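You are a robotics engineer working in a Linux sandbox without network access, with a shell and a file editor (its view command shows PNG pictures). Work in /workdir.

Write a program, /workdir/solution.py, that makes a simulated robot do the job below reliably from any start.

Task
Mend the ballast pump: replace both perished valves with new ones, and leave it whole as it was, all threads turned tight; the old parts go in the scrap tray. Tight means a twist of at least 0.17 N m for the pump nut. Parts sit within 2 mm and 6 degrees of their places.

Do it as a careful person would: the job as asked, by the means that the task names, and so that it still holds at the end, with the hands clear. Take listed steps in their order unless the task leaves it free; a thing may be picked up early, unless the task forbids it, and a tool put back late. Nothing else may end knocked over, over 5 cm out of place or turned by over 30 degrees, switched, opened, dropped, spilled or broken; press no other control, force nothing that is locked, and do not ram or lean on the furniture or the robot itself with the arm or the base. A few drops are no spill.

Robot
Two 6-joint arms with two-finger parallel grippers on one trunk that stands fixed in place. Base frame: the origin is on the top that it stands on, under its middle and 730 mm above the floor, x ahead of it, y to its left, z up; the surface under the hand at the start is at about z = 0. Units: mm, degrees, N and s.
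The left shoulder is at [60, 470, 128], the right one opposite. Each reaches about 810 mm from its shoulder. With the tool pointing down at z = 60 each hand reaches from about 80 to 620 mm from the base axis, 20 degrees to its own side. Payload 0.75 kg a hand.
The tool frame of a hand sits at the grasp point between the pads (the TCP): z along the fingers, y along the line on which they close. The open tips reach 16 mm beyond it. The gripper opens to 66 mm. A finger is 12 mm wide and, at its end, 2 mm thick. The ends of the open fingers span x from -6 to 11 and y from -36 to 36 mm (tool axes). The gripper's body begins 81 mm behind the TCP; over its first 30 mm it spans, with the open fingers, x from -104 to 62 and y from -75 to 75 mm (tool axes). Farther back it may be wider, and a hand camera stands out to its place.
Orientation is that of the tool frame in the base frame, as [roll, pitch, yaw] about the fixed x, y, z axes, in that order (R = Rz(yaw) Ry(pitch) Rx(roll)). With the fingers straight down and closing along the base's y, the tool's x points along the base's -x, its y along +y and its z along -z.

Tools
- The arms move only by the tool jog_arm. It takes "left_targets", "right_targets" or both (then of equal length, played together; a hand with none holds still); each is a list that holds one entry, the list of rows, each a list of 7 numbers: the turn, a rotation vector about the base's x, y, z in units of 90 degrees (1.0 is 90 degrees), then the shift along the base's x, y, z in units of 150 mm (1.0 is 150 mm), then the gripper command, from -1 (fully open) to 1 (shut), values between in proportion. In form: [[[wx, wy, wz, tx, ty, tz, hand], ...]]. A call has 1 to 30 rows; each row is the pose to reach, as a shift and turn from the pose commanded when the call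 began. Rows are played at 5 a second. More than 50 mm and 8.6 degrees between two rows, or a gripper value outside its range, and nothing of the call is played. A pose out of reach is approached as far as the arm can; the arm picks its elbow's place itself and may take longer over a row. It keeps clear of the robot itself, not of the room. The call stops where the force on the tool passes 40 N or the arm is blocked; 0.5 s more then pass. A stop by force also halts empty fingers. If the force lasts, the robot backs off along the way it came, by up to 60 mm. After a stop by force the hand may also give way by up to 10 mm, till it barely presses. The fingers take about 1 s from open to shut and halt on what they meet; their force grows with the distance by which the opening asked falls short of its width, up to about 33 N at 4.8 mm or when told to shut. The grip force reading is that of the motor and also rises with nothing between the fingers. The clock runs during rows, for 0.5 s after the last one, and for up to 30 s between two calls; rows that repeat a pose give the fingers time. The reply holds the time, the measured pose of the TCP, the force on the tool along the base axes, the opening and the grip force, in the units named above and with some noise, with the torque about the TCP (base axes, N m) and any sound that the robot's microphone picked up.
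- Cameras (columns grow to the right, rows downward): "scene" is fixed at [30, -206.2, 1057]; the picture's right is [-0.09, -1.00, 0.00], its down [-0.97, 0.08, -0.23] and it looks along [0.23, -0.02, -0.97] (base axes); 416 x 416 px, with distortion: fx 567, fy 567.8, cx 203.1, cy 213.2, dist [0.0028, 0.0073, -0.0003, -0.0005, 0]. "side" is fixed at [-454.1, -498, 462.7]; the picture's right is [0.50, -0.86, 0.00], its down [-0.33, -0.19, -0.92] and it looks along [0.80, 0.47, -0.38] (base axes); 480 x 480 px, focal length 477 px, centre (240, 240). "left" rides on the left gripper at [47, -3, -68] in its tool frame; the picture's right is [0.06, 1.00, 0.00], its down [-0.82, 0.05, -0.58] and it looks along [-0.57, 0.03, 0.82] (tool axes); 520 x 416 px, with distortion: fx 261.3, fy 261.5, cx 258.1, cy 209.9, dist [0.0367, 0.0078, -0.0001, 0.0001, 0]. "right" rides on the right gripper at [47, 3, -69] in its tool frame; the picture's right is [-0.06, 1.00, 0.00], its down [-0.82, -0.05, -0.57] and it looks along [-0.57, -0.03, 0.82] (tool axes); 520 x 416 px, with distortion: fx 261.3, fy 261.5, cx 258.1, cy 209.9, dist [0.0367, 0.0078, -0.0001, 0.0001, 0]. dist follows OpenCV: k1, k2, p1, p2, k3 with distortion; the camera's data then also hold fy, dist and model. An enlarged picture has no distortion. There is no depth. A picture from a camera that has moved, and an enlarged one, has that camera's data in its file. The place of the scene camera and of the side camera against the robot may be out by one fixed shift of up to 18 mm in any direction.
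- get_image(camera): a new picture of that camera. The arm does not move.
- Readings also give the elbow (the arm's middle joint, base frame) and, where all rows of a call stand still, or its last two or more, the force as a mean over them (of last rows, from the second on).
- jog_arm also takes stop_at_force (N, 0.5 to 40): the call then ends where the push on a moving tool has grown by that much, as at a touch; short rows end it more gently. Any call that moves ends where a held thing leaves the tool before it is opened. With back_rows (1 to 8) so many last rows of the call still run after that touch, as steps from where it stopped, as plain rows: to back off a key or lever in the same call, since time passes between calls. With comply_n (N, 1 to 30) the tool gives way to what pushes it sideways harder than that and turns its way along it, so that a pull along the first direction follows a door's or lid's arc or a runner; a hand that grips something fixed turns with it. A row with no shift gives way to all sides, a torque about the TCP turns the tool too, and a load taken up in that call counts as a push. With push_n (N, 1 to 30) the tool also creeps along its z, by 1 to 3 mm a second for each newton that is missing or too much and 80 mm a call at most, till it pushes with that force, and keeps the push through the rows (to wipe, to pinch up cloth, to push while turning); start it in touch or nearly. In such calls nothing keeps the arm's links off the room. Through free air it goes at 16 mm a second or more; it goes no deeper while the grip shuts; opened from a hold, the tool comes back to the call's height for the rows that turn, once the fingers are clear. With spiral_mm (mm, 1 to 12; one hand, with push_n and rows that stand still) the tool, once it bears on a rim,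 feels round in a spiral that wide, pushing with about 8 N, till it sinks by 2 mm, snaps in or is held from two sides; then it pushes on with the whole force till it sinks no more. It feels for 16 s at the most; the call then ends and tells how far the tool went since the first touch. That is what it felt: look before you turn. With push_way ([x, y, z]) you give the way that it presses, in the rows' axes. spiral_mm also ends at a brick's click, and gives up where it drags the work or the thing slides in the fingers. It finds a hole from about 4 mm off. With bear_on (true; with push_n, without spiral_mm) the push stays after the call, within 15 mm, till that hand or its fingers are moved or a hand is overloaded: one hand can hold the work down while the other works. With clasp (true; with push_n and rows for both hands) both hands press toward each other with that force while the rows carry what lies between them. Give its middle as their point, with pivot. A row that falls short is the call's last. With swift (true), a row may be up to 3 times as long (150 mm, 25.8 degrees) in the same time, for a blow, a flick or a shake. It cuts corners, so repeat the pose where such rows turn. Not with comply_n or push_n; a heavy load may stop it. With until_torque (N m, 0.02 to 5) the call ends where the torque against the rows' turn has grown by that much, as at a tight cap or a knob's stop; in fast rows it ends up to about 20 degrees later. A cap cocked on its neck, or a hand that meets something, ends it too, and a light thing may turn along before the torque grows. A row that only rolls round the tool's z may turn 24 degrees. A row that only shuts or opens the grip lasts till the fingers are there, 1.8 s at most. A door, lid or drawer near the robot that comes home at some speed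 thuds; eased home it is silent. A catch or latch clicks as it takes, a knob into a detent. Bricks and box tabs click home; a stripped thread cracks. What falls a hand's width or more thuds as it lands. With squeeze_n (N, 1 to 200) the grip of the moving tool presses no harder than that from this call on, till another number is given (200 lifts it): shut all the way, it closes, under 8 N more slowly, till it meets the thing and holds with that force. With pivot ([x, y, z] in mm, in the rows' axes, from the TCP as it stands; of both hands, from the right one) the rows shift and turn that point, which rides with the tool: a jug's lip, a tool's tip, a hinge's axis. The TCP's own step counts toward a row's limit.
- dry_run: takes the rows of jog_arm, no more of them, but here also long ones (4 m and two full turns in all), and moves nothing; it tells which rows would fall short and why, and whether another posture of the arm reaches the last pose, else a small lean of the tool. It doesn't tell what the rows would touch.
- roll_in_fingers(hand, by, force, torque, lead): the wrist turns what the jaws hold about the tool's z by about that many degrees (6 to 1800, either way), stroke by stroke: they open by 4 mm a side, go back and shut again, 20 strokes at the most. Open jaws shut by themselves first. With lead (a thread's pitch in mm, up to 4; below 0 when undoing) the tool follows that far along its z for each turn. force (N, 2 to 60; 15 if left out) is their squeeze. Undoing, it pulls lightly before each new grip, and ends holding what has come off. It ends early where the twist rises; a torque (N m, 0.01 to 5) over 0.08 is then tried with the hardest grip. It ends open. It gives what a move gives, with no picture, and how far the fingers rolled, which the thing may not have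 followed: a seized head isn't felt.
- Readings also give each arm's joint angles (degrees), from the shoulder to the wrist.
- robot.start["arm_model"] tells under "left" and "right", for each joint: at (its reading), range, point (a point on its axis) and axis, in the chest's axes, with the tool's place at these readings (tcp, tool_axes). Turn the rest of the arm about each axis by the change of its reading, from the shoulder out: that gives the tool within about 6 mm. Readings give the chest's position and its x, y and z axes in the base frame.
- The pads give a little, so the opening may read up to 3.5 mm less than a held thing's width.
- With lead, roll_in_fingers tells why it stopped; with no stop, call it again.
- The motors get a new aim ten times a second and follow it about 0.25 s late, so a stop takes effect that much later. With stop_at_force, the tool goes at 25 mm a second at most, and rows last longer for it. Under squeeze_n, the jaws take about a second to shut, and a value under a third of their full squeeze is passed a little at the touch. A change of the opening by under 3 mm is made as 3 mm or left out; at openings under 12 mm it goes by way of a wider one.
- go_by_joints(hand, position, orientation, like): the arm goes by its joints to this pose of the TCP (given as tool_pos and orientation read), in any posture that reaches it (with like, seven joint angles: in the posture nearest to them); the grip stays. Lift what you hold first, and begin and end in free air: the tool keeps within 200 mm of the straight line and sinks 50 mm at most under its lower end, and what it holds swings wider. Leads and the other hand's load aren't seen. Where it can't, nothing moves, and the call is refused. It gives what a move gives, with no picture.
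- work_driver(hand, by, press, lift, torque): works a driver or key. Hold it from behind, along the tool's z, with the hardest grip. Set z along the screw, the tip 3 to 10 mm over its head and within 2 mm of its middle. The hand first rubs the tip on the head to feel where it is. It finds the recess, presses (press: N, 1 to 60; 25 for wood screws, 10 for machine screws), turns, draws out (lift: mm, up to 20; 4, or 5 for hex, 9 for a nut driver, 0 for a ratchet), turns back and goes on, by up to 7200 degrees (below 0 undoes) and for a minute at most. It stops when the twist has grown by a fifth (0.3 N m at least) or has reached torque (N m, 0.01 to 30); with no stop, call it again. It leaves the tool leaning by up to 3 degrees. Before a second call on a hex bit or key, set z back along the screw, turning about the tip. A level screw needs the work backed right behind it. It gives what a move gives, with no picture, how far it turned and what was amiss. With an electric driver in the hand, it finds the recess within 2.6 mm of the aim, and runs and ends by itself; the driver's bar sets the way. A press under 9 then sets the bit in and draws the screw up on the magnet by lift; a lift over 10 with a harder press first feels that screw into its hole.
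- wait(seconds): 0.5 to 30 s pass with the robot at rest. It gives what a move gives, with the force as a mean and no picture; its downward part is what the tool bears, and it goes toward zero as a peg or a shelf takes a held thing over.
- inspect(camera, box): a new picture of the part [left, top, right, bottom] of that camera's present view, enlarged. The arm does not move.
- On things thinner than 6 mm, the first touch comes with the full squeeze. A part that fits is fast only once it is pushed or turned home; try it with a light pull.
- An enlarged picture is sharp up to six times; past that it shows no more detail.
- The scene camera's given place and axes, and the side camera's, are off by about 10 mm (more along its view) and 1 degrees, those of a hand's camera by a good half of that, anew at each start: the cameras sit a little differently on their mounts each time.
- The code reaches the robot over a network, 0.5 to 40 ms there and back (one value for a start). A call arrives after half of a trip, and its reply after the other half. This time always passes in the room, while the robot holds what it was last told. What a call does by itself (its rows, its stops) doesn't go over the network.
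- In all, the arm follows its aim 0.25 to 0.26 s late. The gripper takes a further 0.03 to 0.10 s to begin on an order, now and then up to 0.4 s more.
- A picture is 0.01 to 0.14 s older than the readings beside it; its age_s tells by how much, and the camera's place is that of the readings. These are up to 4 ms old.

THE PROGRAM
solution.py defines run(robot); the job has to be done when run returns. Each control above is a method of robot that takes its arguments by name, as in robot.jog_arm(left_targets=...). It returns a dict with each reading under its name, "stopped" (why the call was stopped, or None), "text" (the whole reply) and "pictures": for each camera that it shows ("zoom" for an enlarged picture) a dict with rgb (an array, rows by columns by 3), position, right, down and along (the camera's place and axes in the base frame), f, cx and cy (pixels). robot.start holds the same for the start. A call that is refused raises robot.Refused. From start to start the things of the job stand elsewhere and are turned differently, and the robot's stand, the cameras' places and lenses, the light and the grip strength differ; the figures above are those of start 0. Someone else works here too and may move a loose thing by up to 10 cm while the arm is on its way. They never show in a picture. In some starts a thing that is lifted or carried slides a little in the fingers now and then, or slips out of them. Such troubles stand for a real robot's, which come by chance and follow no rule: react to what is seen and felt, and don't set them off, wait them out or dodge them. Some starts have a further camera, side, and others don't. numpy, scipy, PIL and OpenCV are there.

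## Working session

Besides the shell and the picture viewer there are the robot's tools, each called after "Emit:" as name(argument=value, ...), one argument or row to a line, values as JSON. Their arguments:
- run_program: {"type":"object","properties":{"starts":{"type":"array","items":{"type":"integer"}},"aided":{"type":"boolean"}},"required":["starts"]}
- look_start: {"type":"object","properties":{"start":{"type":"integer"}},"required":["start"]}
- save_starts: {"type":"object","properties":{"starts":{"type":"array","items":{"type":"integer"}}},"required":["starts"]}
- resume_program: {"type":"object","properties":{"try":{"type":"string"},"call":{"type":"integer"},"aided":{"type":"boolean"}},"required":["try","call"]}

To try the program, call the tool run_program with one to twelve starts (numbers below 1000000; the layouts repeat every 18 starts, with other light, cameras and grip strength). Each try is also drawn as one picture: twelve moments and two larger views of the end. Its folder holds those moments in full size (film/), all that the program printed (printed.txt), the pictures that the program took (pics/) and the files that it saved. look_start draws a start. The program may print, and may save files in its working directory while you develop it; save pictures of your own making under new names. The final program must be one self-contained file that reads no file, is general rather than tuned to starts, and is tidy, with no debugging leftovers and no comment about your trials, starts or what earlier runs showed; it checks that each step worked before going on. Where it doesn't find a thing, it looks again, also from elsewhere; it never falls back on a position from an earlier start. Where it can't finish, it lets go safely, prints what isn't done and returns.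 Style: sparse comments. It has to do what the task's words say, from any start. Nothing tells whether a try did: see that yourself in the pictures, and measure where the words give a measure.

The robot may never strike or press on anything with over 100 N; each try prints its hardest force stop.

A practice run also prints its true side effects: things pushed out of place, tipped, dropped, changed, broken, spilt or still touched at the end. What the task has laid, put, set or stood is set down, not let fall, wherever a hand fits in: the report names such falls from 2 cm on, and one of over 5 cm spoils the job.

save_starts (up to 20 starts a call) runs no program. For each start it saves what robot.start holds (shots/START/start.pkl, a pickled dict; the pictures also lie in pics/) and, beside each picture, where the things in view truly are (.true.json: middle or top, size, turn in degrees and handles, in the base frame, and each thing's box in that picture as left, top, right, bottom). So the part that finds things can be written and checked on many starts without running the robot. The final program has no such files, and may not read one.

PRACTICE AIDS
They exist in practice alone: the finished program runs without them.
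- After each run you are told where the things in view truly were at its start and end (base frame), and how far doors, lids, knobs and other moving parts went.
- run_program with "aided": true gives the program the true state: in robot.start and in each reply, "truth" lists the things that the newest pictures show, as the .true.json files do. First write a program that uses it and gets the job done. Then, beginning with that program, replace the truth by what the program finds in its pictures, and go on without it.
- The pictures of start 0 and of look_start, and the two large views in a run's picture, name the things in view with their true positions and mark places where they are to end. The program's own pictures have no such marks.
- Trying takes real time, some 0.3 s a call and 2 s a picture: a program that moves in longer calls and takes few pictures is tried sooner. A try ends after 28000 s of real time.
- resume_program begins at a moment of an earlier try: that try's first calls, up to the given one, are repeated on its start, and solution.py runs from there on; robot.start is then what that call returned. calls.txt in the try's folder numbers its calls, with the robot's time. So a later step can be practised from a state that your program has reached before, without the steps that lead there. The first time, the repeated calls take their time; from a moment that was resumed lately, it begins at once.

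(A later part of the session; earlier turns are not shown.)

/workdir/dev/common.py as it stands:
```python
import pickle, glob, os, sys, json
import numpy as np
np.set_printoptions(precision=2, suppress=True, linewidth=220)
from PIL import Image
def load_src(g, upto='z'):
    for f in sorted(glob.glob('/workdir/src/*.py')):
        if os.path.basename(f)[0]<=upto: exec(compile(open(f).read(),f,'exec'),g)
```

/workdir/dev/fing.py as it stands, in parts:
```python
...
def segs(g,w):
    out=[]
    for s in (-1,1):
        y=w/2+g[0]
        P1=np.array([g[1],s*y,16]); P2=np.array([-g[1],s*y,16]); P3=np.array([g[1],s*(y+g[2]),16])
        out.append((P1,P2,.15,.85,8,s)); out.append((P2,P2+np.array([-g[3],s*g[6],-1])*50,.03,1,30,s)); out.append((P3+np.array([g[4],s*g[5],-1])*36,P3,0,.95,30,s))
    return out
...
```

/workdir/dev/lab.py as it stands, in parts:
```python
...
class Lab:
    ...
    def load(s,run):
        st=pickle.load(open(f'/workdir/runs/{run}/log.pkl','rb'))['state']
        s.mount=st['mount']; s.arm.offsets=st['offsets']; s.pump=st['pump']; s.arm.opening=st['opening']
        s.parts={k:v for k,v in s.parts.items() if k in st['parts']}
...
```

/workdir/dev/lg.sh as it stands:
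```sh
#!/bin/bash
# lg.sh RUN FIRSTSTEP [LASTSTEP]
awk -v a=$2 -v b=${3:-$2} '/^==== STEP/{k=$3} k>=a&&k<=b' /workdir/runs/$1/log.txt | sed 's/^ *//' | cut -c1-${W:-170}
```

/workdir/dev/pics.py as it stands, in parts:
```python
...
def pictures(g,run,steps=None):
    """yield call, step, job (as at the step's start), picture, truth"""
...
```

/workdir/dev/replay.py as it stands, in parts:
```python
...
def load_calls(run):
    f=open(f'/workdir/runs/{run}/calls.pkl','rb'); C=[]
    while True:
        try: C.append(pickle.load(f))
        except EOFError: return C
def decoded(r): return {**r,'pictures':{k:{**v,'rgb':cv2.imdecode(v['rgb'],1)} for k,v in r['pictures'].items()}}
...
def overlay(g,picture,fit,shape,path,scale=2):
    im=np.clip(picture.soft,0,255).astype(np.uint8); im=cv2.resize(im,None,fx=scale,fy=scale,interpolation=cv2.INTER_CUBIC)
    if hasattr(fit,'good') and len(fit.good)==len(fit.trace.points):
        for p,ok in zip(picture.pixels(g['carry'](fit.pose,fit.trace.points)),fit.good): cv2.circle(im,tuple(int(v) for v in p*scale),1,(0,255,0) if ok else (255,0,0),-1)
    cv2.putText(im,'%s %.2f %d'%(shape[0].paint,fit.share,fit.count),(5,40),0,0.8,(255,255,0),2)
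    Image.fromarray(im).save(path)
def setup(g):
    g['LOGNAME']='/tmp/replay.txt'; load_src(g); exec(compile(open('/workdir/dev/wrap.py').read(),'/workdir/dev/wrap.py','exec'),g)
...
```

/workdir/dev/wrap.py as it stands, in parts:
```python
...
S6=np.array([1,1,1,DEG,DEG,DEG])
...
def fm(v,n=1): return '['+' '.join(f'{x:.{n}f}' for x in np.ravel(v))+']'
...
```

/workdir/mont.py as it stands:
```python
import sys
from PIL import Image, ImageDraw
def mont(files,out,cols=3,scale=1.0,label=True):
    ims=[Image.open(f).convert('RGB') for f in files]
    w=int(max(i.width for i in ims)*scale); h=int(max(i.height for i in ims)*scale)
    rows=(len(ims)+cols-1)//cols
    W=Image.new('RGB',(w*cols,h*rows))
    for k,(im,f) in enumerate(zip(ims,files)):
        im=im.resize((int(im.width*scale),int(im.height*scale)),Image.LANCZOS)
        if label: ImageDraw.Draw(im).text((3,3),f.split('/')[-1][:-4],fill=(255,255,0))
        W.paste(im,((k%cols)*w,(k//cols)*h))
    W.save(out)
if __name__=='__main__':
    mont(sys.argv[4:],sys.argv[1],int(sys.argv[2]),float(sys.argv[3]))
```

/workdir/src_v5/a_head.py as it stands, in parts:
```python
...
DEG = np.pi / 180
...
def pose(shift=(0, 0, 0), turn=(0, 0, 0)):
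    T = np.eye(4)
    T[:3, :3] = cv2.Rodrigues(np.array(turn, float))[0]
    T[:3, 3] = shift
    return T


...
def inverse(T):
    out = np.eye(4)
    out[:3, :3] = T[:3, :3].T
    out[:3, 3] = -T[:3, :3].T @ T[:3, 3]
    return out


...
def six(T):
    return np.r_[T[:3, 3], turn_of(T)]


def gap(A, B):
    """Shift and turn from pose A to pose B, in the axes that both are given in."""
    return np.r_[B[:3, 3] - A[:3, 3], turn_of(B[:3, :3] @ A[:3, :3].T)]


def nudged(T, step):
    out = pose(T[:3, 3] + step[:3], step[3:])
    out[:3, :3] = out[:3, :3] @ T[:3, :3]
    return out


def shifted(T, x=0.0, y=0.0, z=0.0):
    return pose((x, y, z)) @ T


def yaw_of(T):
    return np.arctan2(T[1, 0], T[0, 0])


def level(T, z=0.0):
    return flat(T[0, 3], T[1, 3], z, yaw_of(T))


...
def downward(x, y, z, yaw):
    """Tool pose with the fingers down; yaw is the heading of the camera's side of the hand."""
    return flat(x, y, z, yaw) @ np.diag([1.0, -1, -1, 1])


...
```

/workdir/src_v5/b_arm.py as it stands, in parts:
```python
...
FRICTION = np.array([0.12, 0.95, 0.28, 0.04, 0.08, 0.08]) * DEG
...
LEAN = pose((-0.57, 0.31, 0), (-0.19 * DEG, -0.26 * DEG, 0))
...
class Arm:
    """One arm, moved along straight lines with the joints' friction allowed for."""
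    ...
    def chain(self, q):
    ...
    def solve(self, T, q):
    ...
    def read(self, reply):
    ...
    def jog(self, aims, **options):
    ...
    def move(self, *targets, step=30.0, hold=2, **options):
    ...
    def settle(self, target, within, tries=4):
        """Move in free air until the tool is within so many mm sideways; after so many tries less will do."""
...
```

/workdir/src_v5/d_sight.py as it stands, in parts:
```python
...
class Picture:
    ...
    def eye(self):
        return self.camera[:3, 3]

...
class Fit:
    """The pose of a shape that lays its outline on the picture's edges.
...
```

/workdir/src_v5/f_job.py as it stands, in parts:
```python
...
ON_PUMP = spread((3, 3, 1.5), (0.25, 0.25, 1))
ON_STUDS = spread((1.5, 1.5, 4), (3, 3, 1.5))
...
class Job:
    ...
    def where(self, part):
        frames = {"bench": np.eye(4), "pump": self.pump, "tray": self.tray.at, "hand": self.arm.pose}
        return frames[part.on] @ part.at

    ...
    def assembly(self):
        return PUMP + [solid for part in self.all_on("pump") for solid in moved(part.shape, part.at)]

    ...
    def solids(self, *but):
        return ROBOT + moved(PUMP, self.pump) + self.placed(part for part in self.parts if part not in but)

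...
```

```bash
cd /workdir && cat > dev/sync.py <<'E'
"""estimate the true commanded pose at the start and after each stop"""
import sys; sys.path.insert(0,'/workdir/dev')
from replay import *
from scipy.optimize import least_squares
g=globals(); setup(g)
for run_ in sys.argv[1:]:
    C=load_calls(run_)
    class R: start=decoded(C[0][2])
    arm=Arm(R,'right'); segs=[]; seg=None
    def begin(n,r):
        arm.read(r); return dict(n=n,T=arm.chain(arm.q)[0],q=arm.q,items=[],D=(np.eye(3),np.zeros(3)),why=r.get('stopped'))
    seg=begin(0,C[0][2]); segs.append(seg); qlast=arm.q
    for n,(name,k,r) in enumerate(C[1:],1):
        if name!='jog_arm' or 'right_targets' not in k: continue
        if r['stopped']: seg=begin(n,r); segs.append(seg); qlast=arm.q; continue
        rows=np.array(k['right_targets'][0]); row=rows[-1]; Rm,t=seg['D']
        seg['D']=(pose(turn=row[:3]*90*DEG)[:3,:3]@Rm,t+row[3:6]*150); arm.read(r)
        if len(rows)>2 and np.allclose(rows[-1],rows[-3]) and abs(arm.force[2])<8 and arm.opening: seg['items'].append((seg['D'],arm.q,np.sign(arm.q-qlast)*(abs(arm.q-qlast)>0.5*DEG),arm.width,arm.squeeze))
        qlast=arm.q
    for s in segs:
        it=[i for i in s['items'] if abs(i[2]).sum()>=3 and i[4]<5][:60]
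        if len(it)<8: print(run_,s['n'],'few'); continue
        def res(e):
            out=[]
            for (Rm,t),q,sg,_,_ in it:
                T0=s['T']@pose(turn=e[3:6]*DEG); T=np.eye(4); T[:3,:3]=Rm@T0[:3,:3]; T[:3,3]=s['T'][:3,3]+e[:3]+t
                T=T@pose((e[6],e[7],0))
                now,J=arm.chain(q); d=np.linalg.solve(J,gap(now,T))
                out.append((-d+sg*FRICTION)/DEG/np.where(sg,0.15+0.3*FRICTION/DEG,0.15+FRICTION/DEG))
            return np.concatenate(out)
        f=least_squares(res,np.zeros(8),loss='soft_l1')
        print(run_,s['n'],len(it),'shift',fm(f.x[:3]),'turn(tool)',fm(f.x[3:6],2),'toolxy',fm(f.x[6:],2),'rms %.2f'%np.sqrt((f.fun**2).mean()),'tilt',fm(s['T'][:2,2]/DEG,2),(s['why'] or '')[25:70])
E
python3 dev/sync.py 028_start96 028_start13 028_start104 028_start93 028_start101 028_start92 028_start90
```

```text
028_start96 0 29 shift [-0.5 -1.3 2.5] turn(tool) [-0.41 -0.49 0.07] toolxy [0.41 0.35] rms 1.95 tilt [-0.43 -0.25] 
028_start96 264 60 shift [1.1 2.7 4.2] turn(tool) [0.43 -0.57 -0.03] toolxy [2.46 0.20] rms 1.56 tilt [-2.92 -1.44] and): the held thing left the tool; the comma
028_start96 1513 22 shift [-0.7 0.4 8.6] turn(tool) [0.71 1.17 -0.10] toolxy [-0.26 0.62] rms 1.75 tilt [-0.66 -0.47] hand): the force on the tool passed its limit
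028_start13 0 34 shift [-0.3 -0.9 5.0] turn(tool) [-0.30 -0.92 0.05] toolxy [-0.07 0.28] rms 1.47 tilt [-0.39 -0.34] 
028_start13 269 54 shift [1.6 2.7 7.9] turn(tool) [-0.32 -1.11 0.11] toolxy [0.67 0.27] rms 1.37 tilt [1.85 -1.31] hand): the held thing left the tool; the comm
028_start13 590 23 shift [0.8 1.5 8.6] turn(tool) [0.78 -1.07 0.11] toolxy [0.36 0.10] rms 1.35 tilt [1.69 -1.09] and): the held thing left the tool; the comma
028_start13 895 60 shift [-0.2 1.3 5.6] turn(tool) [0.73 1.24 0.26] toolxy [1.11 0.34] rms 5.55 tilt [2.84 -2.63] hand): the force on the tool passed its limit
028_start104 0 60 shift [-1.3 0.1 3.6] turn(tool) [-0.11 -0.78 0.07] toolxy [0.66 0.24] rms 1.61 tilt [-0.51 0.05] 
028_start104 555 60 shift [1.1 1.7 3.5] turn(tool) [0.33 -0.76 0.05] toolxy [-0.13 0.60] rms 1.66 tilt [-3.42 -0.00] and): the held thing left the tool; the comma
028_start93 0 60 shift [-1.0 -0.0 2.5] turn(tool) [-0.21 -0.59 -0.02] toolxy [0.09 0.36] rms 1.41 tilt [-0.40 -0.23] 
028_start101 0 60 shift [-0.5 -0.9 1.8] turn(tool) [-0.45 -0.49 0.07] toolxy [-0.01 0.78] rms 1.62 tilt [-0.23 -0.24] 
028_start92 0 60 shift [-0.7 0.3 4.6] turn(tool) [-0.46 -0.91 -0.11] toolxy [0.32 0.15] rms 1.46 tilt [-0.51 -0.32] 
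028_start90 0 60 shift [-0.6 0.0 4.2] turn(tool) [-0.20 -0.80 0.03] toolxy [0.04 0.22] rms 1.47 tilt [-0.48 -0.23] 
```

```bash
cd /workdir && cat > dev/e9.py <<'E'

np.set_printoptions(precision=2, suppress=True, linewidth=220)
def run(robot):
    arm=Arm(robot,'right')
    def rolls(tag):
        base=arm.aim.copy(); L=[]; A=[]
        for a in (-150,-90,-30,30,90,150,90,30,-30,-90,-150,-30):
            t=base.copy(); t[5]=a*DEG
            n=int(abs(t[5]-arm.aim[5])/(20*DEG))+1
            arm.jog([*np.linspace(arm.aim,t,n+1)[1:],t,t,t]); L.append((arm.q-arm.aim)/DEG); A.append(a*DEG)
        L=np.array(L); A=np.array(A); M=np.c_[np.ones(len(A)),np.cos(A),np.sin(A)]
        c=np.linalg.lstsq(M,L,rcond=None)[0]
        print(tag,'mean',c[0],'cos',c[1],'sin',c[2],'rms',(L-M@c).std(0))
    def joints(tag,lean=np.eye(4)):
        T=downward(*arm.pose[:3,3],yaw_of(arm.pose))
        r=robot.go_by_joints(hand='right',position=T[:3,3].tolist(),orientation=Rotation.from_matrix(T[:3,:3]).as_euler('xyz',degrees=True).tolist(),like=list(arm.reply['right_joint angles']))
        t0=arm.reply['time']; arm.read(r); arm.aim=arm.solve(T@LEAN,arm.q)
        print(tag,'took',r['time']-t0,r['stopped'],'lag',(arm.q-arm.aim)/DEG,'F',arm.force,[l for l in r['text'].split('\n') if not l.startswith(('left','right','chest','time'))])
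    arm.move(downward(300,-200,250,-90*DEG)); arm.settle(downward(300,-200,250,-90*DEG),1)
    rolls('start')
    joints('gbj'); rolls('gbj')
    print('stop',arm.move(shifted(arm.pose,x=-40,z=30),stop_at_force=0.5),arm.force); rolls('stop')
    joints('gbj'); rolls('gbj')
    arm.jog([arm.aim+np.r_[0,0,0,0,0,k*15*DEG] for k in range(8)]); 
    joints('gbj'); rolls('gbj')
E
cat src/a_head.py src/b_arm.py dev/e9.py > solution.py; python3 -c "import ast;ast.parse(open('solution.py').read())"
```

```text
(no output)
```

Emit:
run_program(
  starts=[13,96,2],
  aided=true,
)

```text
start 13: the program ran to its end; ended at 148 s after 67 calls; force stops 0; side effects: none; picture: runs/029_start13/film.png
truly, at the start (base frame, mm): new valve middle [217.0, -302.0, 12.0], turned -103.0 degrees; new valve middle [200.0, -173.0, 12.0], turned 131.0 degrees; valve plate middle [320.0, -100.0, 52.0], turned -90.0 degrees; pump head middle [312.0, -100.0, 70.0], turned -90.0 degrees; clamp bar middle [320.0, -100.0, 86.0], turned -90.0 degrees; pump nut middle [320.0, -55.0, 96.0], turned -90.0 degrees; pump nut middle [320.0, -145.0, 96.0], turned -90.0 degrees; scrap tray top [299.0, -272.0, 4.0], turned 73.0 degrees; large gear middle [340.0, 446.0, 38.0], turned -90.0 degrees; large gear middle [340.0, 524.0, 38.0], turned -90.0 degrees; gear holder middle [340.0, 485.0, 10.0], turned -90.0 degrees; scrap tray middle [299.0, -272.0, 11.0], turned -107.0 degrees; bar rest middle [460.0, 310.0, 7.0], turned -90.0 degrees; bearing bar middle [460.0, 290.0, 17.0], turned -90.0 degrees; bronze bush middle [235.0, 350.0, 8.0], turned -90.0 degrees; leaflet middle [639.0, 320.0, 133.0], turned -90.0 degrees
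truly, at the end (base frame, mm): new valve middle [217.0, -302.0, 12.0], turned -103.0 degrees; new valve middle [200.0, -173.0, 12.0], turned 131.0 degrees; valve plate middle [320.0, -100.0, 52.0], turned -90.0 degrees; pump head middle [312.0, -100.0, 70.0], turned -90.0 degrees; clamp bar middle [320.0, -100.0, 86.0], turned -90.0 degrees; pump nut middle [320.0, -55.0, 96.0], turned -90.0 degrees; pump nut middle [320.0, -145.0, 96.0], turned -90.0 degrees; scrap tray top [299.0, -272.0, 4.0], turned 73.0 degrees; large gear middle [340.0, 446.0, 38.0], turned -90.0 degrees; large gear middle [340.0, 524.0, 38.0], turned -90.0 degrees; scrap tray middle [299.0, -272.0, 11.0], turned -107.0 degrees; gear holder middle [340.0, 485.0, 10.0], turned -90.0 degrees; bar rest middle [460.0, 310.0, 7.0], turned -90.0 degrees; bearing bar middle [460.0, 290.0, 17.0], turned -90.0 degrees; leaflet middle [583.0, -167.0, 133.0], turned -87.0 degrees; bronze bush middle [235.0, 350.0, 8.0], turned -90.0 degrees
start mean [ 0.03  1.2  -0.63 -0.01  1.06  0.04] cos [ 0.05 -0.03  0.03 -0.23 -0.18  0.09] sin [ 0.21  0.   -0.03 -0.24  0.17  0.18] rms [0.06 0.09 0.11 0.07 0.11 0.27]
gbj took 0.8000000000000043 None lag [ 0.11 -0.02  0.91 -0.39 -0.22  0.18] F [-5.8 -5.2 -4.5] []
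gbj mean [-0.    0.42  0.34 -0.11 -0.03 -0.04] cos [ 0.03  0.03 -0.02 -0.11  0.18 -0.04] sin [-0.06  0.02 -0.    0.3   0.12 -0.04] rms [0.06 0.09 0.09 0.1  0.11 0.27]
stop stopped in row 1 (right hand): the force on the tool changed by as much as was asked; the commanded pose now lies on the row's line, as far along as the tool got [0.6 0.9 0.9]
stop mean [-0.08  0.66 -0.7  -0.01  1.12 -0.02] cos [ 0.2  -0.03  0.37 -0.59 -0.58  0.18] sin [ 0.33  0.08 -0.42 -0.52  0.74  0.2 ] rms [0.08 0.25 0.18 0.07 0.1  0.2 ]
gbj took 0.7999999999999972 None lag [ 0.09  1.04 -0.19 -0.32  0.49  0.08] F [2.8 3.9 2.7] []
gbj mean [-0.03  0.98  0.22 -0.    0.01 -0.02] cos [ 0.01 -0.01  0.03 -0.13  0.03  0.05] sin [-0.04  0.01 -0.01  0.29  0.13 -0.03] rms [0.03 0.02 0.04 0.09 0.14 0.24]
gbj took 0.7999999999999972 None lag [-0.16  0.86 -0.17  0.47  0.58 -0.2 ] F [2.6 3.6 3.9] []
gbj mean [ 0.01  0.82  0.34 -0.04 -0.02  0.06] cos [ 0.   -0.01  0.01 -0.09  0.18 -0.13] sin [-0.01  0.01 -0.01  0.19  0.14 -0.15] rms [0.04 0.03 0.03 0.11 0.17 0.24]

start 96: the program ran to its end; ended at 146 s after 67 calls; force stops 0; side effects: none; picture: runs/029_start96/film.png
truly, at the start (base frame, mm): new valve middle [234.0, 8.0, 12.0], turned -130.0 degrees; new valve middle [171.0, -154.0, 12.0], turned -55.0 degrees; valve plate middle [270.0, -100.0, 52.0], turned -90.0 degrees; pump head middle [262.0, -100.0, 70.0], turned -90.0 degrees; clamp bar middle [270.0, -100.0, 86.0], turned -90.0 degrees; pump nut middle [270.0, -55.0, 96.0], turned -90.0 degrees; pump nut middle [270.0, -145.0, 96.0], turned -90.0 degrees; scrap tray top [215.0, -248.0, 4.0], turned 112.0 degrees; large gear middle [290.0, 446.0, 38.0], turned -90.0 degrees; large gear middle [290.0, 524.0,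 38.0], turned -90.0 degrees; gear holder middle [290.0, 485.0, 10.0], turned -90.0 degrees; scrap tray middle [215.0, -248.0, 11.0], turned -68.0 degrees; bearing bar middle [410.0, 290.0, 17.0], turned -90.0 degrees; bar rest middle [410.0, 310.0, 7.0], turned -90.0 degrees; bronze bush middle [185.0, 295.0, 8.0], turned -90.0 degrees; leaflet middle [574.0, -219.0, 133.0], turned -99.0 degrees
truly, at the end (base frame, mm): new valve middle [234.0, 8.0, 12.0], turned -130.0 degrees; new valve middle [171.0, -154.0, 12.0], turned -55.0 degrees; valve plate middle [270.0, -100.0, 52.0], turned -90.0 degrees; pump head middle [262.0, -100.0, 70.0], turned -90.0 degrees; clamp bar middle [270.0, -100.0, 86.0], turned -90.0 degrees; pump nut middle [270.0, -55.0, 96.0], turned -90.0 degrees; pump nut middle [270.0, -145.0, 96.0], turned -90.0 degrees; scrap tray top [215.0, -248.0, 4.0], turned 112.0 degrees; scrap tray middle [215.0, -248.0, 11.0], turned -68.0 degrees; large gear middle [290.0, 446.0, 38.0], turned -90.0 degrees; large gear middle [290.0, 524.0, 38.0], turned -90.0 degrees; leaflet middle [574.0, -219.0, 133.0], turned -99.0 degrees; gear holder middle [290.0, 485.0, 10.0], turned -90.0 degrees; bronze bush middle [185.0, 350.0, 8.0], turned -90.0 degrees; drive joint middle [325.0, 95.0, 15.0], turned -90.0 degrees; bearing bar middle [410.0, 290.0, 17.0], turned -90.0 degrees
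start mean [-0.    1.43 -0.2  -0.03  0.72  0.02] cos [-0.06 -0.04 -0.03  0.04  0.06 -0.21] sin [ 0.04 -0.03  0.02  0.06 -0.01 -0.02] rms [0.09 0.17 0.08 0.08 0.05 0.27]
gbj took 0.7999999999999972 None lag [ 0.04  0.11  0.75 -0.25  0.01 -0.02] F [-5.3 -6.5 -5.9] []
gbj mean [ 0.02  0.43  0.36 -0.04 -0.02 -0.06] cos [ 0.    0.02 -0.03 -0.11  0.37 -0.12] sin [-0.05  0.06 -0.14  0.23  0.2  -0.06] rms [0.03 0.13 0.11 0.06 0.19 0.31]
stop stopped in row 1 (right hand): the force on the tool changed by as much as was asked; the commanded pose now lies on the row's line, as far along as the tool got [-1.4  0.2 -0.3]
stop mean [-0.08  1.12 -1.04  0.03  1.08  0.16] cos [ 0.34 -0.04  0.35 -0.72 -0.72  0.25] sin [ 0.49  0.08 -0.53 -0.68  0.86  0.36] rms [0.15 0.28 0.19 0.08 0.14 0.32]
gbj took 0.7999999999999972 None lag [ 0.    1.26 -0.2  -0.14  0.46  0.06] F [3.9 4.4 3.9] []
gbj mean [-0.04  1.14  0.25  0.05  0.05 -0.05] cos [ 0.05 -0.02  0.03 -0.2   0.13  0.02] sin [-0.01  0.02  0.02  0.25  0.25 -0.02] rms [0.06 0.06 0.05 0.08 0.11 0.36]
gbj took 0.7000000000000028 None lag [-0.23  1.12 -0.31  0.53  0.66  0.04] F [4.7 2.4 4.4] []
gbj mean [ 0.03  1.03  0.17  0.02  0.12 -0.05] cos [ 0.03 -0.01  0.01 -0.12  0.19 -0.03] sin [ 0.    0.01 -0.1   0.26  0.26 -0.08] rms [0.05 0.04 0.07 0.1  0.17 0.29]

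start 2: the program ran to its end; ended at 145 s after 67 calls; force stops 0; side effects: none; picture: runs/029_start2/film.png
truly, at the start (base frame, mm): new valve middle [312.0, -7.0, 12.0], turned -90.0 degrees; new valve middle [298.0, 33.0, 12.0], turned -105.0 degrees; valve plate middle [320.0, -100.0, 52.0], turned -90.0 degrees; pump head middle [312.0, -100.0, 70.0], turned -90.0 degrees; clamp bar middle [320.0, -100.0, 86.0], turned -90.0 degrees; pump nut middle [320.0, -55.0, 96.0], turned -90.0 degrees; pump nut middle [320.0, -145.0, 96.0], turned -90.0 degrees; scrap tray top [284.0, -240.0, 4.0], turned -20.0 degrees; large gear middle [340.0, 446.0, 38.0], turned -90.0 degrees; large gear middle [340.0, 524.0, 38.0], turned -90.0 degrees; gear holder middle [340.0, 485.0, 10.0], turned -90.0 degrees; leaflet middle [555.0, -276.0, 133.0], turned -80.0 degrees; scrap tray middle [284.0, -240.0, 11.0], turned 160.0 degrees; bar rest middle [460.0, 310.0, 7.0], turned -90.0 degrees; bearing bar middle [460.0, 290.0, 17.0], turned -90.0 degrees; bronze bush middle [235.0, 350.0, 8.0], turned -90.0 degrees
truly, at the end (base frame, mm): new valve middle [312.0, -7.0, 12.0], turned -90.0 degrees; new valve middle [298.0, 33.0, 12.0], turned -105.0 degrees; valve plate middle [320.0, -100.0, 52.0], turned -90.0 degrees; pump head middle [312.0, -100.0, 70.0], turned -90.0 degrees; clamp bar middle [320.0, -100.0, 86.0], turned -90.0 degrees; pump nut middle [320.0, -55.0, 96.0], turned -90.0 degrees; pump nut middle [320.0, -145.0, 96.0], turned -90.0 degrees; scrap tray top [284.0, -240.0, 4.0], turned -20.0 degrees; scrap tray middle [284.0, -240.0, 11.0], turned 160.0 degrees; large gear middle [340.0, 446.0, 38.0], turned -90.0 degrees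; large gear middle [340.0, 524.0, 38.0], turned -90.0 degrees; gear holder middle [340.0, 485.0, 10.0], turned -90.0 degrees; leaflet middle [555.0, -276.0, 133.0], turned -80.0 degrees; bar rest middle [460.0, 310.0, 7.0], turned -90.0 degrees; bearing bar middle [460.0, 290.0, 17.0], turned -90.0 degrees; bronze bush middle [235.0, 350.0, 8.0], turned -90.0 degrees
start mean [ 0.03  1.43 -0.65 -0.05  1.06  0.13] cos [-0.07 -0.05  0.09  0.14 -0.22 -0.2 ] sin [ 0.18 -0.01  0.09 -0.18 -0.16  0.2 ] rms [0.05 0.18 0.12 0.06 0.12 0.25]
gbj took 0.6999999999999993 None lag [ 0.06  0.06  0.46 -0.29  0.02  0.24] F [-4.3 -4.3 -3.4] []
gbj mean [ 0.02  0.23  0.4  -0.01  0.06 -0.02] cos [ 0.01  0.04 -0.02 -0.26  0.06 -0.08] sin [-0.04 -0.    0.02  0.3   0.1   0.01] rms [0.07 0.08 0.08 0.08 0.1  0.28]
stop stopped in row 1 (right hand): the force on the tool changed by as much as was asked; the commanded pose now lies on the row's line, as far along as the tool got [-1.6 -1.2 -1. ]
stop mean [ 0.02  0.65 -0.59 -0.01  0.93  0.1 ] cos [ 0.21  0.01  0.37 -0.53 -0.55  0.11] sin [ 0.33  0.05 -0.32 -0.47  0.62  0.3 ] rms [0.08 0.22 0.2  0.08 0.14 0.31]
gbj took 0.7000000000000028 None lag [ 0.07  0.96  0.01 -0.31  0.23  0.05] F [4.2 3.3 3.3] []
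gbj mean [ 0.03  0.88  0.33 -0.06 -0.06  0.06] cos [ 0.02 -0.01 -0.02 -0.12  0.16 -0.06] sin [-0.04  0.01  0.01  0.26  0.14 -0.05] rms [0.06 0.03 0.05 0.13 0.1  0.28]
gbj took 0.7000000000000028 None lag [-0.27  0.97 -0.32  0.54  0.74  0.  ] F [3.2 2.7 4.9] []
gbj mean [ 0.02  0.9   0.31 -0.04 -0.06 -0.01] cos [-0.01 -0.    0.   -0.14  0.25 -0.03] sin [-0.05  0.   -0.    0.31  0.14 -0.03] rms [0.03 0.03 0.05 0.08 0.09 0.3 ]
```

```bash
cd /workdir && cat > dev/fric.py <<'E'
"""collect (aim,q0,q,sense,free) of every play in logged runs"""
import sys; sys.path.insert(0,'/workdir/dev')
from replay import *
g=globals(); setup(g)
out={}
for run_ in sys.argv[1:]:
    C=load_calls(run_)
    class R: start=decoded(C[0][2])
    arm=Arm(R,'right'); aim=arm.aim; rec=[]
    for n,(name,k,r) in enumerate(C[1:],1):
        if name!='jog_arm' or 'right_targets' not in k: continue
        if r['stopped']: break
        rows=np.array(k['right_targets'][0]); O=arm.chain(aim)[0]@inverse(LEAN); aims=[]
        for row in rows:
            aim=arm.solve(nudged(O,np.r_[row[3:6]*150,row[:3]*90*DEG])@LEAN,aim); aims.append(aim)
        q0=arm.q; arm.read(r)
        rec.append(dict(n=n,aims=np.array(aims)/DEG,q0=q0/DEG,q=arm.q/DEG,F=arm.force,w=arm.width,sq=arm.squeeze,pos=arm.pose[:3,3]))
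    out[run_]=rec
pickle.dump(out,open('/tmp/fric.pkl','wb'))
E
python3 dev/fric.py 028_start{90,91,92,93,95,98,99,101,106,13,96,104} && python3 - <<'E'
import pickle,numpy as np
np.set_printoptions(precision=2,suppress=True,linewidth=200)
D=pickle.load(open('/tmp/fric.pkl','rb'))
# friction half width from consecutive short moves with reversal
for run,rec in D.items():
    est={j:[] for j in range(6)}
    for a,b in zip(rec,rec[1:]):
        if np.linalg.norm(a['pos']-b['pos'])>10 or len(a['aims'])<3 or len(b['aims'])<3 or len(a['aims'])>6 or len(b['aims'])>5: continue
        if max(abs(a['F'][2]),abs(b['F'][2]))>7: continue
        for j in range(6):
            da,db=a['q'][j]-a['q0'][j],b['q'][j]-b['q0'][j]
            if da*db<0 and min(abs(da),abs(db))>0.15:
                est[j].append((np.sign(da)*((b['q']-b['aims'][-1])-(a['q']-a['aims'][-1]))[j]/2,np.hypot(b['pos'][0]-60,b['pos'][1]+470)))
    print(run,len(rec),' | '.join('j%d n%d %s'%(j,len(v),np.percentile([x[0] for x in v],[15,50,85])) for j,v in est.items() if v and j<5))
    v=np.array(est[1]); 
    print('    j1 by reach',[(lo,round(float(np.median(v[(v[:,1]>=lo)&(v[:,1]<lo+80),0])),2)) for lo in range(160,600,80) if ((v[:,1]>=lo)&(v[:,1]<lo+80)).sum()>1])
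E
```

```text
028_start90 798 j0 n9 [0.04 0.11 0.12] | j1 n3 [0.72 0.76 0.94] | j2 n20 [-0.04  0.21  0.33] | j3 n13 [-0.04  0.01  0.05] | j4 n38 [-0.14  0.05  0.15]
    j1 by reach [(160, 0.73)]
028_start91 823 j0 n13 [0.01 0.11 0.13] | j1 n30 [0.76 0.88 0.96] | j2 n40 [0.16 0.24 0.35] | j3 n14 [-0.05 -0.02  0.02] | j4 n38 [-0.1   0.02  0.18]
    j1 by reach [(320, 0.85), (400, 0.93)]
028_start92 963 j0 n11 [0.06 0.09 0.12] | j1 n8 [0.92 0.97 1.08] | j2 n46 [0.17 0.29 0.4 ] | j3 n27 [-0.08  0.02  0.09] | j4 n39 [-0.04  0.04  0.21]
    j1 by reach [(240, 0.92), (400, 1.0)]
028_start93 783 j0 n18 [0.03 0.05 0.09] | j1 n17 [0.69 0.84 0.94] | j2 n9 [0.22 0.33 0.4 ] | j3 n12 [-0.08 -0.05  0.02] | j4 n26 [-0.07  0.11  0.17]
    j1 by reach [(160, 0.69), (240, 0.83), (320, 0.91), (400, 0.99)]
028_start95 925 j0 n23 [0.03 0.07 0.16] | j1 n62 [0.75 0.85 0.92] | j2 n54 [0.15 0.26 0.35] | j3 n15 [-0.07  0.    0.05] | j4 n60 [-0.05  0.07  0.2 ]
    j1 by reach [(160, 0.67), (240, 0.81), (320, 0.85), (400, 0.91)]
028_start98 896 j0 n23 [0.02 0.07 0.11] | j1 n50 [0.77 0.88 0.97] | j2 n55 [0.09 0.23 0.35] | j3 n14 [-0.07 -0.03  0.01] | j4 n58 [-0.08  0.03  0.18]
    j1 by reach [(160, 0.86), (240, 0.68), (320, 0.87), (400, 0.92)]
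028_start99 855 j0 n22 [0.02 0.06 0.1 ] | j1 n48 [0.72 0.86 0.93] | j2 n22 [0.21 0.33 0.46] | j3 n34 [-0.09 -0.03  0.03] | j4 n44 [-0.02  0.06  0.23]
    j1 by reach [(160, 0.67), (320, 0.87), (400, 0.91)]
028_start101 832 j0 n19 [0.02 0.07 0.1 ] | j1 n39 [0.74 0.88 0.98] | j2 n29 [0.18 0.25 0.31] | j3 n22 [-0.05 -0.01  0.04] | j4 n30 [-0.03  0.12  0.22]
    j1 by reach [(240, 0.75), (320, 0.88), (400, 0.96)]
028_start106 922 j0 n15 [0.06 0.11 0.12] | j1 n10 [0.84 0.91 0.99] | j2 n29 [0.18 0.3  0.43] | j3 n23 [-0.01  0.01  0.04] | j4 n43 [-0.04  0.07  0.2 ]
    j1 by reach [(240, 0.84), (320, 0.92), (400, 1.02)]
028_start13 239 j0 n7 [0.01 0.04 0.12] | j1 n5 [0.82 0.83 1.  ] | j2 n9 [0.16 0.23 0.32] | j3 n9 [-0.02  0.01  0.09] | j4 n8 [-0.07 -0.    0.15]
    j1 by reach [(400, 0.82)]
028_start96 234 j0 n4 [0.05 0.11 0.15] | j1 n3 [0.9  0.9  0.93] | j2 n5 [0.31 0.37 0.54] | j3 n6 [-0.04 -0.01  0.04] | j4 n10 [0.04 0.1  0.24]
    j1 by reach [(320, 0.92)]
028_start104 480 j0 n21 [0.02 0.07 0.14] | j1 n26 [0.72 0.84 0.95] | j2 n22 [0.22 0.26 0.36] | j3 n4 [-0.05 -0.03  0.01] | j4 n18 [-0.03  0.08  0.15]
    j1 by reach [(160, 0.57), (320, 0.85)]
```

```bash
cd /workdir && cat dev/edit.py && cat dev/pics.py && cat dev/smoke.py && dev/lg.sh 028_start92 12 | grep -v "^#" | sed -n 1,60p
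```

```text
import re
class Src:
    def __init__(s,p): s.p='/workdir/'+p; s.s=open(s.p).read()
    def sub(s,a,b): assert s.s.count(a)==1,(s.p,a,s.s.count(a)); s.s=s.s.replace(a,b); return s
    def fn(s,name,new):
        ind='    ' if f'\n    def {name}(' in s.s else ''
        a=s.s.index(f'\n{ind}def {name}(')+1
        m=re.search(r'\n\n(    def |    # |    @|\n\S)' if ind else r'\n\n\n',s.s[a:]); b=a+m.start() if m else len(s.s)-1
        s.s=s.s[:a]+new.strip('\n')+s.s[b:] if new else s.s[:a]+s.s[b+(2 if ind else 3):]; return s
    def save(s): open(s.p,'w').write(s.s)
"""registered pictures of a logged run"""
import sys,re; sys.path.insert(0,'/workdir/dev')
from replay import *
def pictures(g,run,steps=None):
    """yield call, step, job (as at the step's start), picture, truth"""
    d=f'/workdir/runs/{run}'; ks=sorted(int(f[4:-4]) for f in os.listdir(d) if f.startswith('step'))
    R=Replay(run); P=g['Proxy'](R); jobs={k:g['load_job'](f'{d}/step{k}.pkl',P) for k in ks}; base=jobs[ks[0]][1]
    for i,k in enumerate(ks):
        if k==0 or (steps is not None and k not in steps): continue
        job,n=jobs[k]; end=jobs[ks[i+1]][1] if i+1<len(ks) else base+len(R.C)-1
        last=None
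        for c in range(n-base+1,end-base+1):
            name,kw,r=R.C[c]
            if name in('jog_arm','wait'): last=r
            elif name=='get_image' and kw['camera']=='right':
                if last is not None: job.arm.read(last); last=None
                p=g['Picture'](decoded(r)['pictures']['right']); p.q,p.width=job.arm.q,job.arm.width
                yield c+base,k,job,job.eye.register(p),r.get('truth') or []
"""python3 dev/smoke.py RUN step... : run steps on logged replies with a perfect arm, to catch plain errors"""
import sys; sys.path.insert(0,'/workdir/dev')
from replay import *
g=globals(); setup(g)
for step in map(int,sys.argv[2:]):
    job,R=job_at(g,sys.argv[1],step)
    text,fn,args=list(job.steps())[step]
    try: fn(*args); print(step,'ok')
    except (Done,Trouble) as e: print(step,'END',e)
==== STEP 12 at call 555: put back the clamp bar
> put_back clamp bar
> mount clamp bar
> take clamp bar
> reach_for clamp bar
> best_grasp clamp bar
= best_grasp clamp bar upright bench [156.4 -266.4 -0.6] t[0.0 0.0] y-30.1  cpu 0.1 
> locate clamp bar
fit #559 steel share 1.00 n 81 d [-0.3 0.3 -0.9 0.1 -0.0 0.1] at [156.4 -265.9 -0.9] t[-0.0 -0.0] y-29.9
> spot_in clamp bar
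fit #559 steel share 1.00 n 81 d [0.5 8.6 -0.8 0.1 -0.0 -0.0] at [156.4 -266.0 -0.8] t[-0.0 -0.1] y-29.9
fit #559 steel share 0.38 n 11 d [7.1 1.8 -0.1 -0.0 0.0 -10.3] at [258.0 108.6 -0.1] t[0.0 -0.0] y-90.2
fit #559 steel share 0.33 n 10 d [1.4 2.1 -0.1 -0.0 -0.0 -1.6] at [278.7 108.1 -0.1] t[0.0 0.0] y-91.5
= spot_in clamp bar upright bench [156.4 -265.9 -0.9] t[0.0 0.0] y-29.9 False cpu 0.8 [([167.0, -269.0, 5.0], -120.0, 0)]
= locate clamp bar upright bench [156.4 -265.9 -0.9] t[0.0 0.0] y-29.9 True cpu 1.0 [([167.0, -269.0, 5.0], -120.0, 0)]
> locate clamp bar
fit #563 steel share 1.00 n 78 d [0.1 -0.4 -0.5 0.0 0.0 -0.0] at [156.2 -266.3 -0.5] t[-0.0 -0.0] y-30.0
> spot_in clamp bar
fit #563 steel share 0.93 n 64 d [0.3 -4.9 -0.5 0.0 -0.0 -0.0] at [149.4 -278.3 -0.5] t[-0.0 -0.0] y-30.0
= spot_in clamp bar upright bench [156.2 -266.3 -0.5] t[0.0 0.0] y-30.0 False cpu 0.3 [([167.0, -269.0, 5.0], -120.0, 0)]
= locate clamp bar upright bench [156.2 -266.3 -0.5] t[0.0 0.0] y-30.0 True cpu 0.5 [([167.0, -269.0, 5.0], -120.0, 0)]
> descend
> lower
= reach_for clamp bar upright bench [156.2 -266.3 -0.5] t[0.0 0.0] y-30.0  cpu 1.7 
> close_on clamp bar
= close_on clamp bar upright bench [156.2 -266.3 -0.5] t[0.0 0.0] y-30.0  cpu 0.0 
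= take clamp bar upright hand [3.3 -0.0 19.2] t[0.0 0.0] y-90.0  cpu 1.7 
> check_hold clamp bar
fit #573 steel share 0.90 n 56 d [-0.8 -0.1 0.5 0.0 -0.0 0.1] at [309.7 -94.8 123.0] t[0.2 0.1] y-89.7
fit #573 steel share 0.92 n 60 d [-0.5 -0.1 0.4 0.0 -0.1 0.1] at [309.7 -95.1 123.1] t[0.2 0.2] y-89.7
= check_hold clamp bar upright hand [2.8 -0.1 19.5] t[0.1 0.0] y-89.9 True cpu 0.1 [([321.0, -99.0, 121.0], -90.0, 0)]
> lower
> let_go clamp bar
= let_go clamp bar upright pump [0.0 0.0 81.0] t[0.0 0.0] y0.0  cpu 0.0 [([320.0, -100.0, 86.0], -90.0, 0)]
> see_pump
fit #586 wood share 0.77 n 132 d [-0.3 -0.6 -0.1 0.1 -0.1 0.2] at [309.1 -96.8 -0.1] t[-0.1 -0.1] y0.4
> seated clamp bar
fit #586 steel share 0.92 n 71 d [0.6 3.1 -4.4 0.5 0.5 -0.3] at [309.6 -93.8 76.5] t[0.5 -0.6] y0.0
= seated clamp bar upright pump [0.0 0.0 81.0] t[0.0 0.0] y0.0 False cpu 0.0 
TROUBLE in mount the clamp bar does not sit right
TROUBLE in put_back the clamp bar does not sit right
> recover
> examine clamp bar
> look_round clamp bar
= look_round clamp bar upright pump [0.0 0.0 81.0] t[0.0 0.0] y0.0  cpu 0.8 
> enter clamp bar
= enter clamp bar upright bench [312.3 -97.0 81.0] t[4.1 -1.6] y1.7  cpu 0.0 
= examine clamp bar upright bench [312.3 -97.0 81.0] t[4.1 -1.6] y1.7 True cpu 6.0 [([320.0, -100.0, 86.0], -90.0, 0)]
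EXAM #596 clamp bar near [309 -97 81] -> ('upright', 'bench', '[312.6 -97.2 85.5] t[4.1 -1.6] y1.7') [([320.0, -100.0, 86.0], -90.0, 0)] cpu 6
> put_back clamp bar
> mount clamp bar
> park clamp bar
> choose_spot clamp bar
> plan_parking
> plan_spot clamp bar
= plan_spot clamp bar upright bench [312.3 -97.0 81.0] t[4.1 -1.6] y1.7  cpu 0.9 
= choose_spot clamp bar upright bench [312.3 -97.0 81.0] t[4.1 -1.6] y1.7  cpu 1.2 
> take clamp bar
> reach_for clamp bar
> best_grasp clamp bar
```

```bash
cd /workdir && cat > /tmp/a.py <<'E'
import sys; sys.path.insert(0,'/workdir/dev')
from pics import *
g=globals(); setup(g)
ims=[]
for run in ('028_start92','028_start93','028_start101'):
  for c,k,job,p,truth in pictures(g,run,[12]): last=(c,job,p)
  for c,k,job,p,truth in pictures(g,run,[12]):
    if (run=='028_start92' and c in(586,588,590,592)) or (run!='028_start92' and c==last[0]):
        bar=job.stack[2]; bar.on,bar.at='pump',bar.seat
        job.pump=bar.frame
        f=Fit(p,job.assembly(),level(job.pump),ON_PUMP,[]); job.pump=f.pose
        fit=Fit(p,bar.shape,job.where(bar),ON_STUDS,job.solids(bar))
        print(run,c,fit.share,fit.count,fm(six(inverse(job.where(bar))@fit.pose)/S6))
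        overlay(g,p,fit,bar.shape,f'/tmp/o_{len(ims)}.png',2); ims.append(f'/tmp/o_{len(ims)}.png')
os.system('python3 /workdir/mont.py /tmp/m.png 3 0.6 '+' '.join(ims))
E
python3 /tmp/a.py
```

```text
028_start92 586 0.922077922077922 71 [0.6 3.1 -4.4 0.5 0.5 -0.3]
028_start92 590 0.9367088607594937 74 [3.8 -0.5 0.7 1.0 4.1 0.8]
028_start92 592 0.647887323943662 46 [1.8 -2.7 7.3 -6.0 0.5 -0.8]
028_start93 567 1.0 82 [-0.1 0.4 -1.3 1.1 -0.2 -0.0]
028_start101 612 1.0 88 [0.1 0.2 -0.9 0.2 -0.0 -0.1]
```

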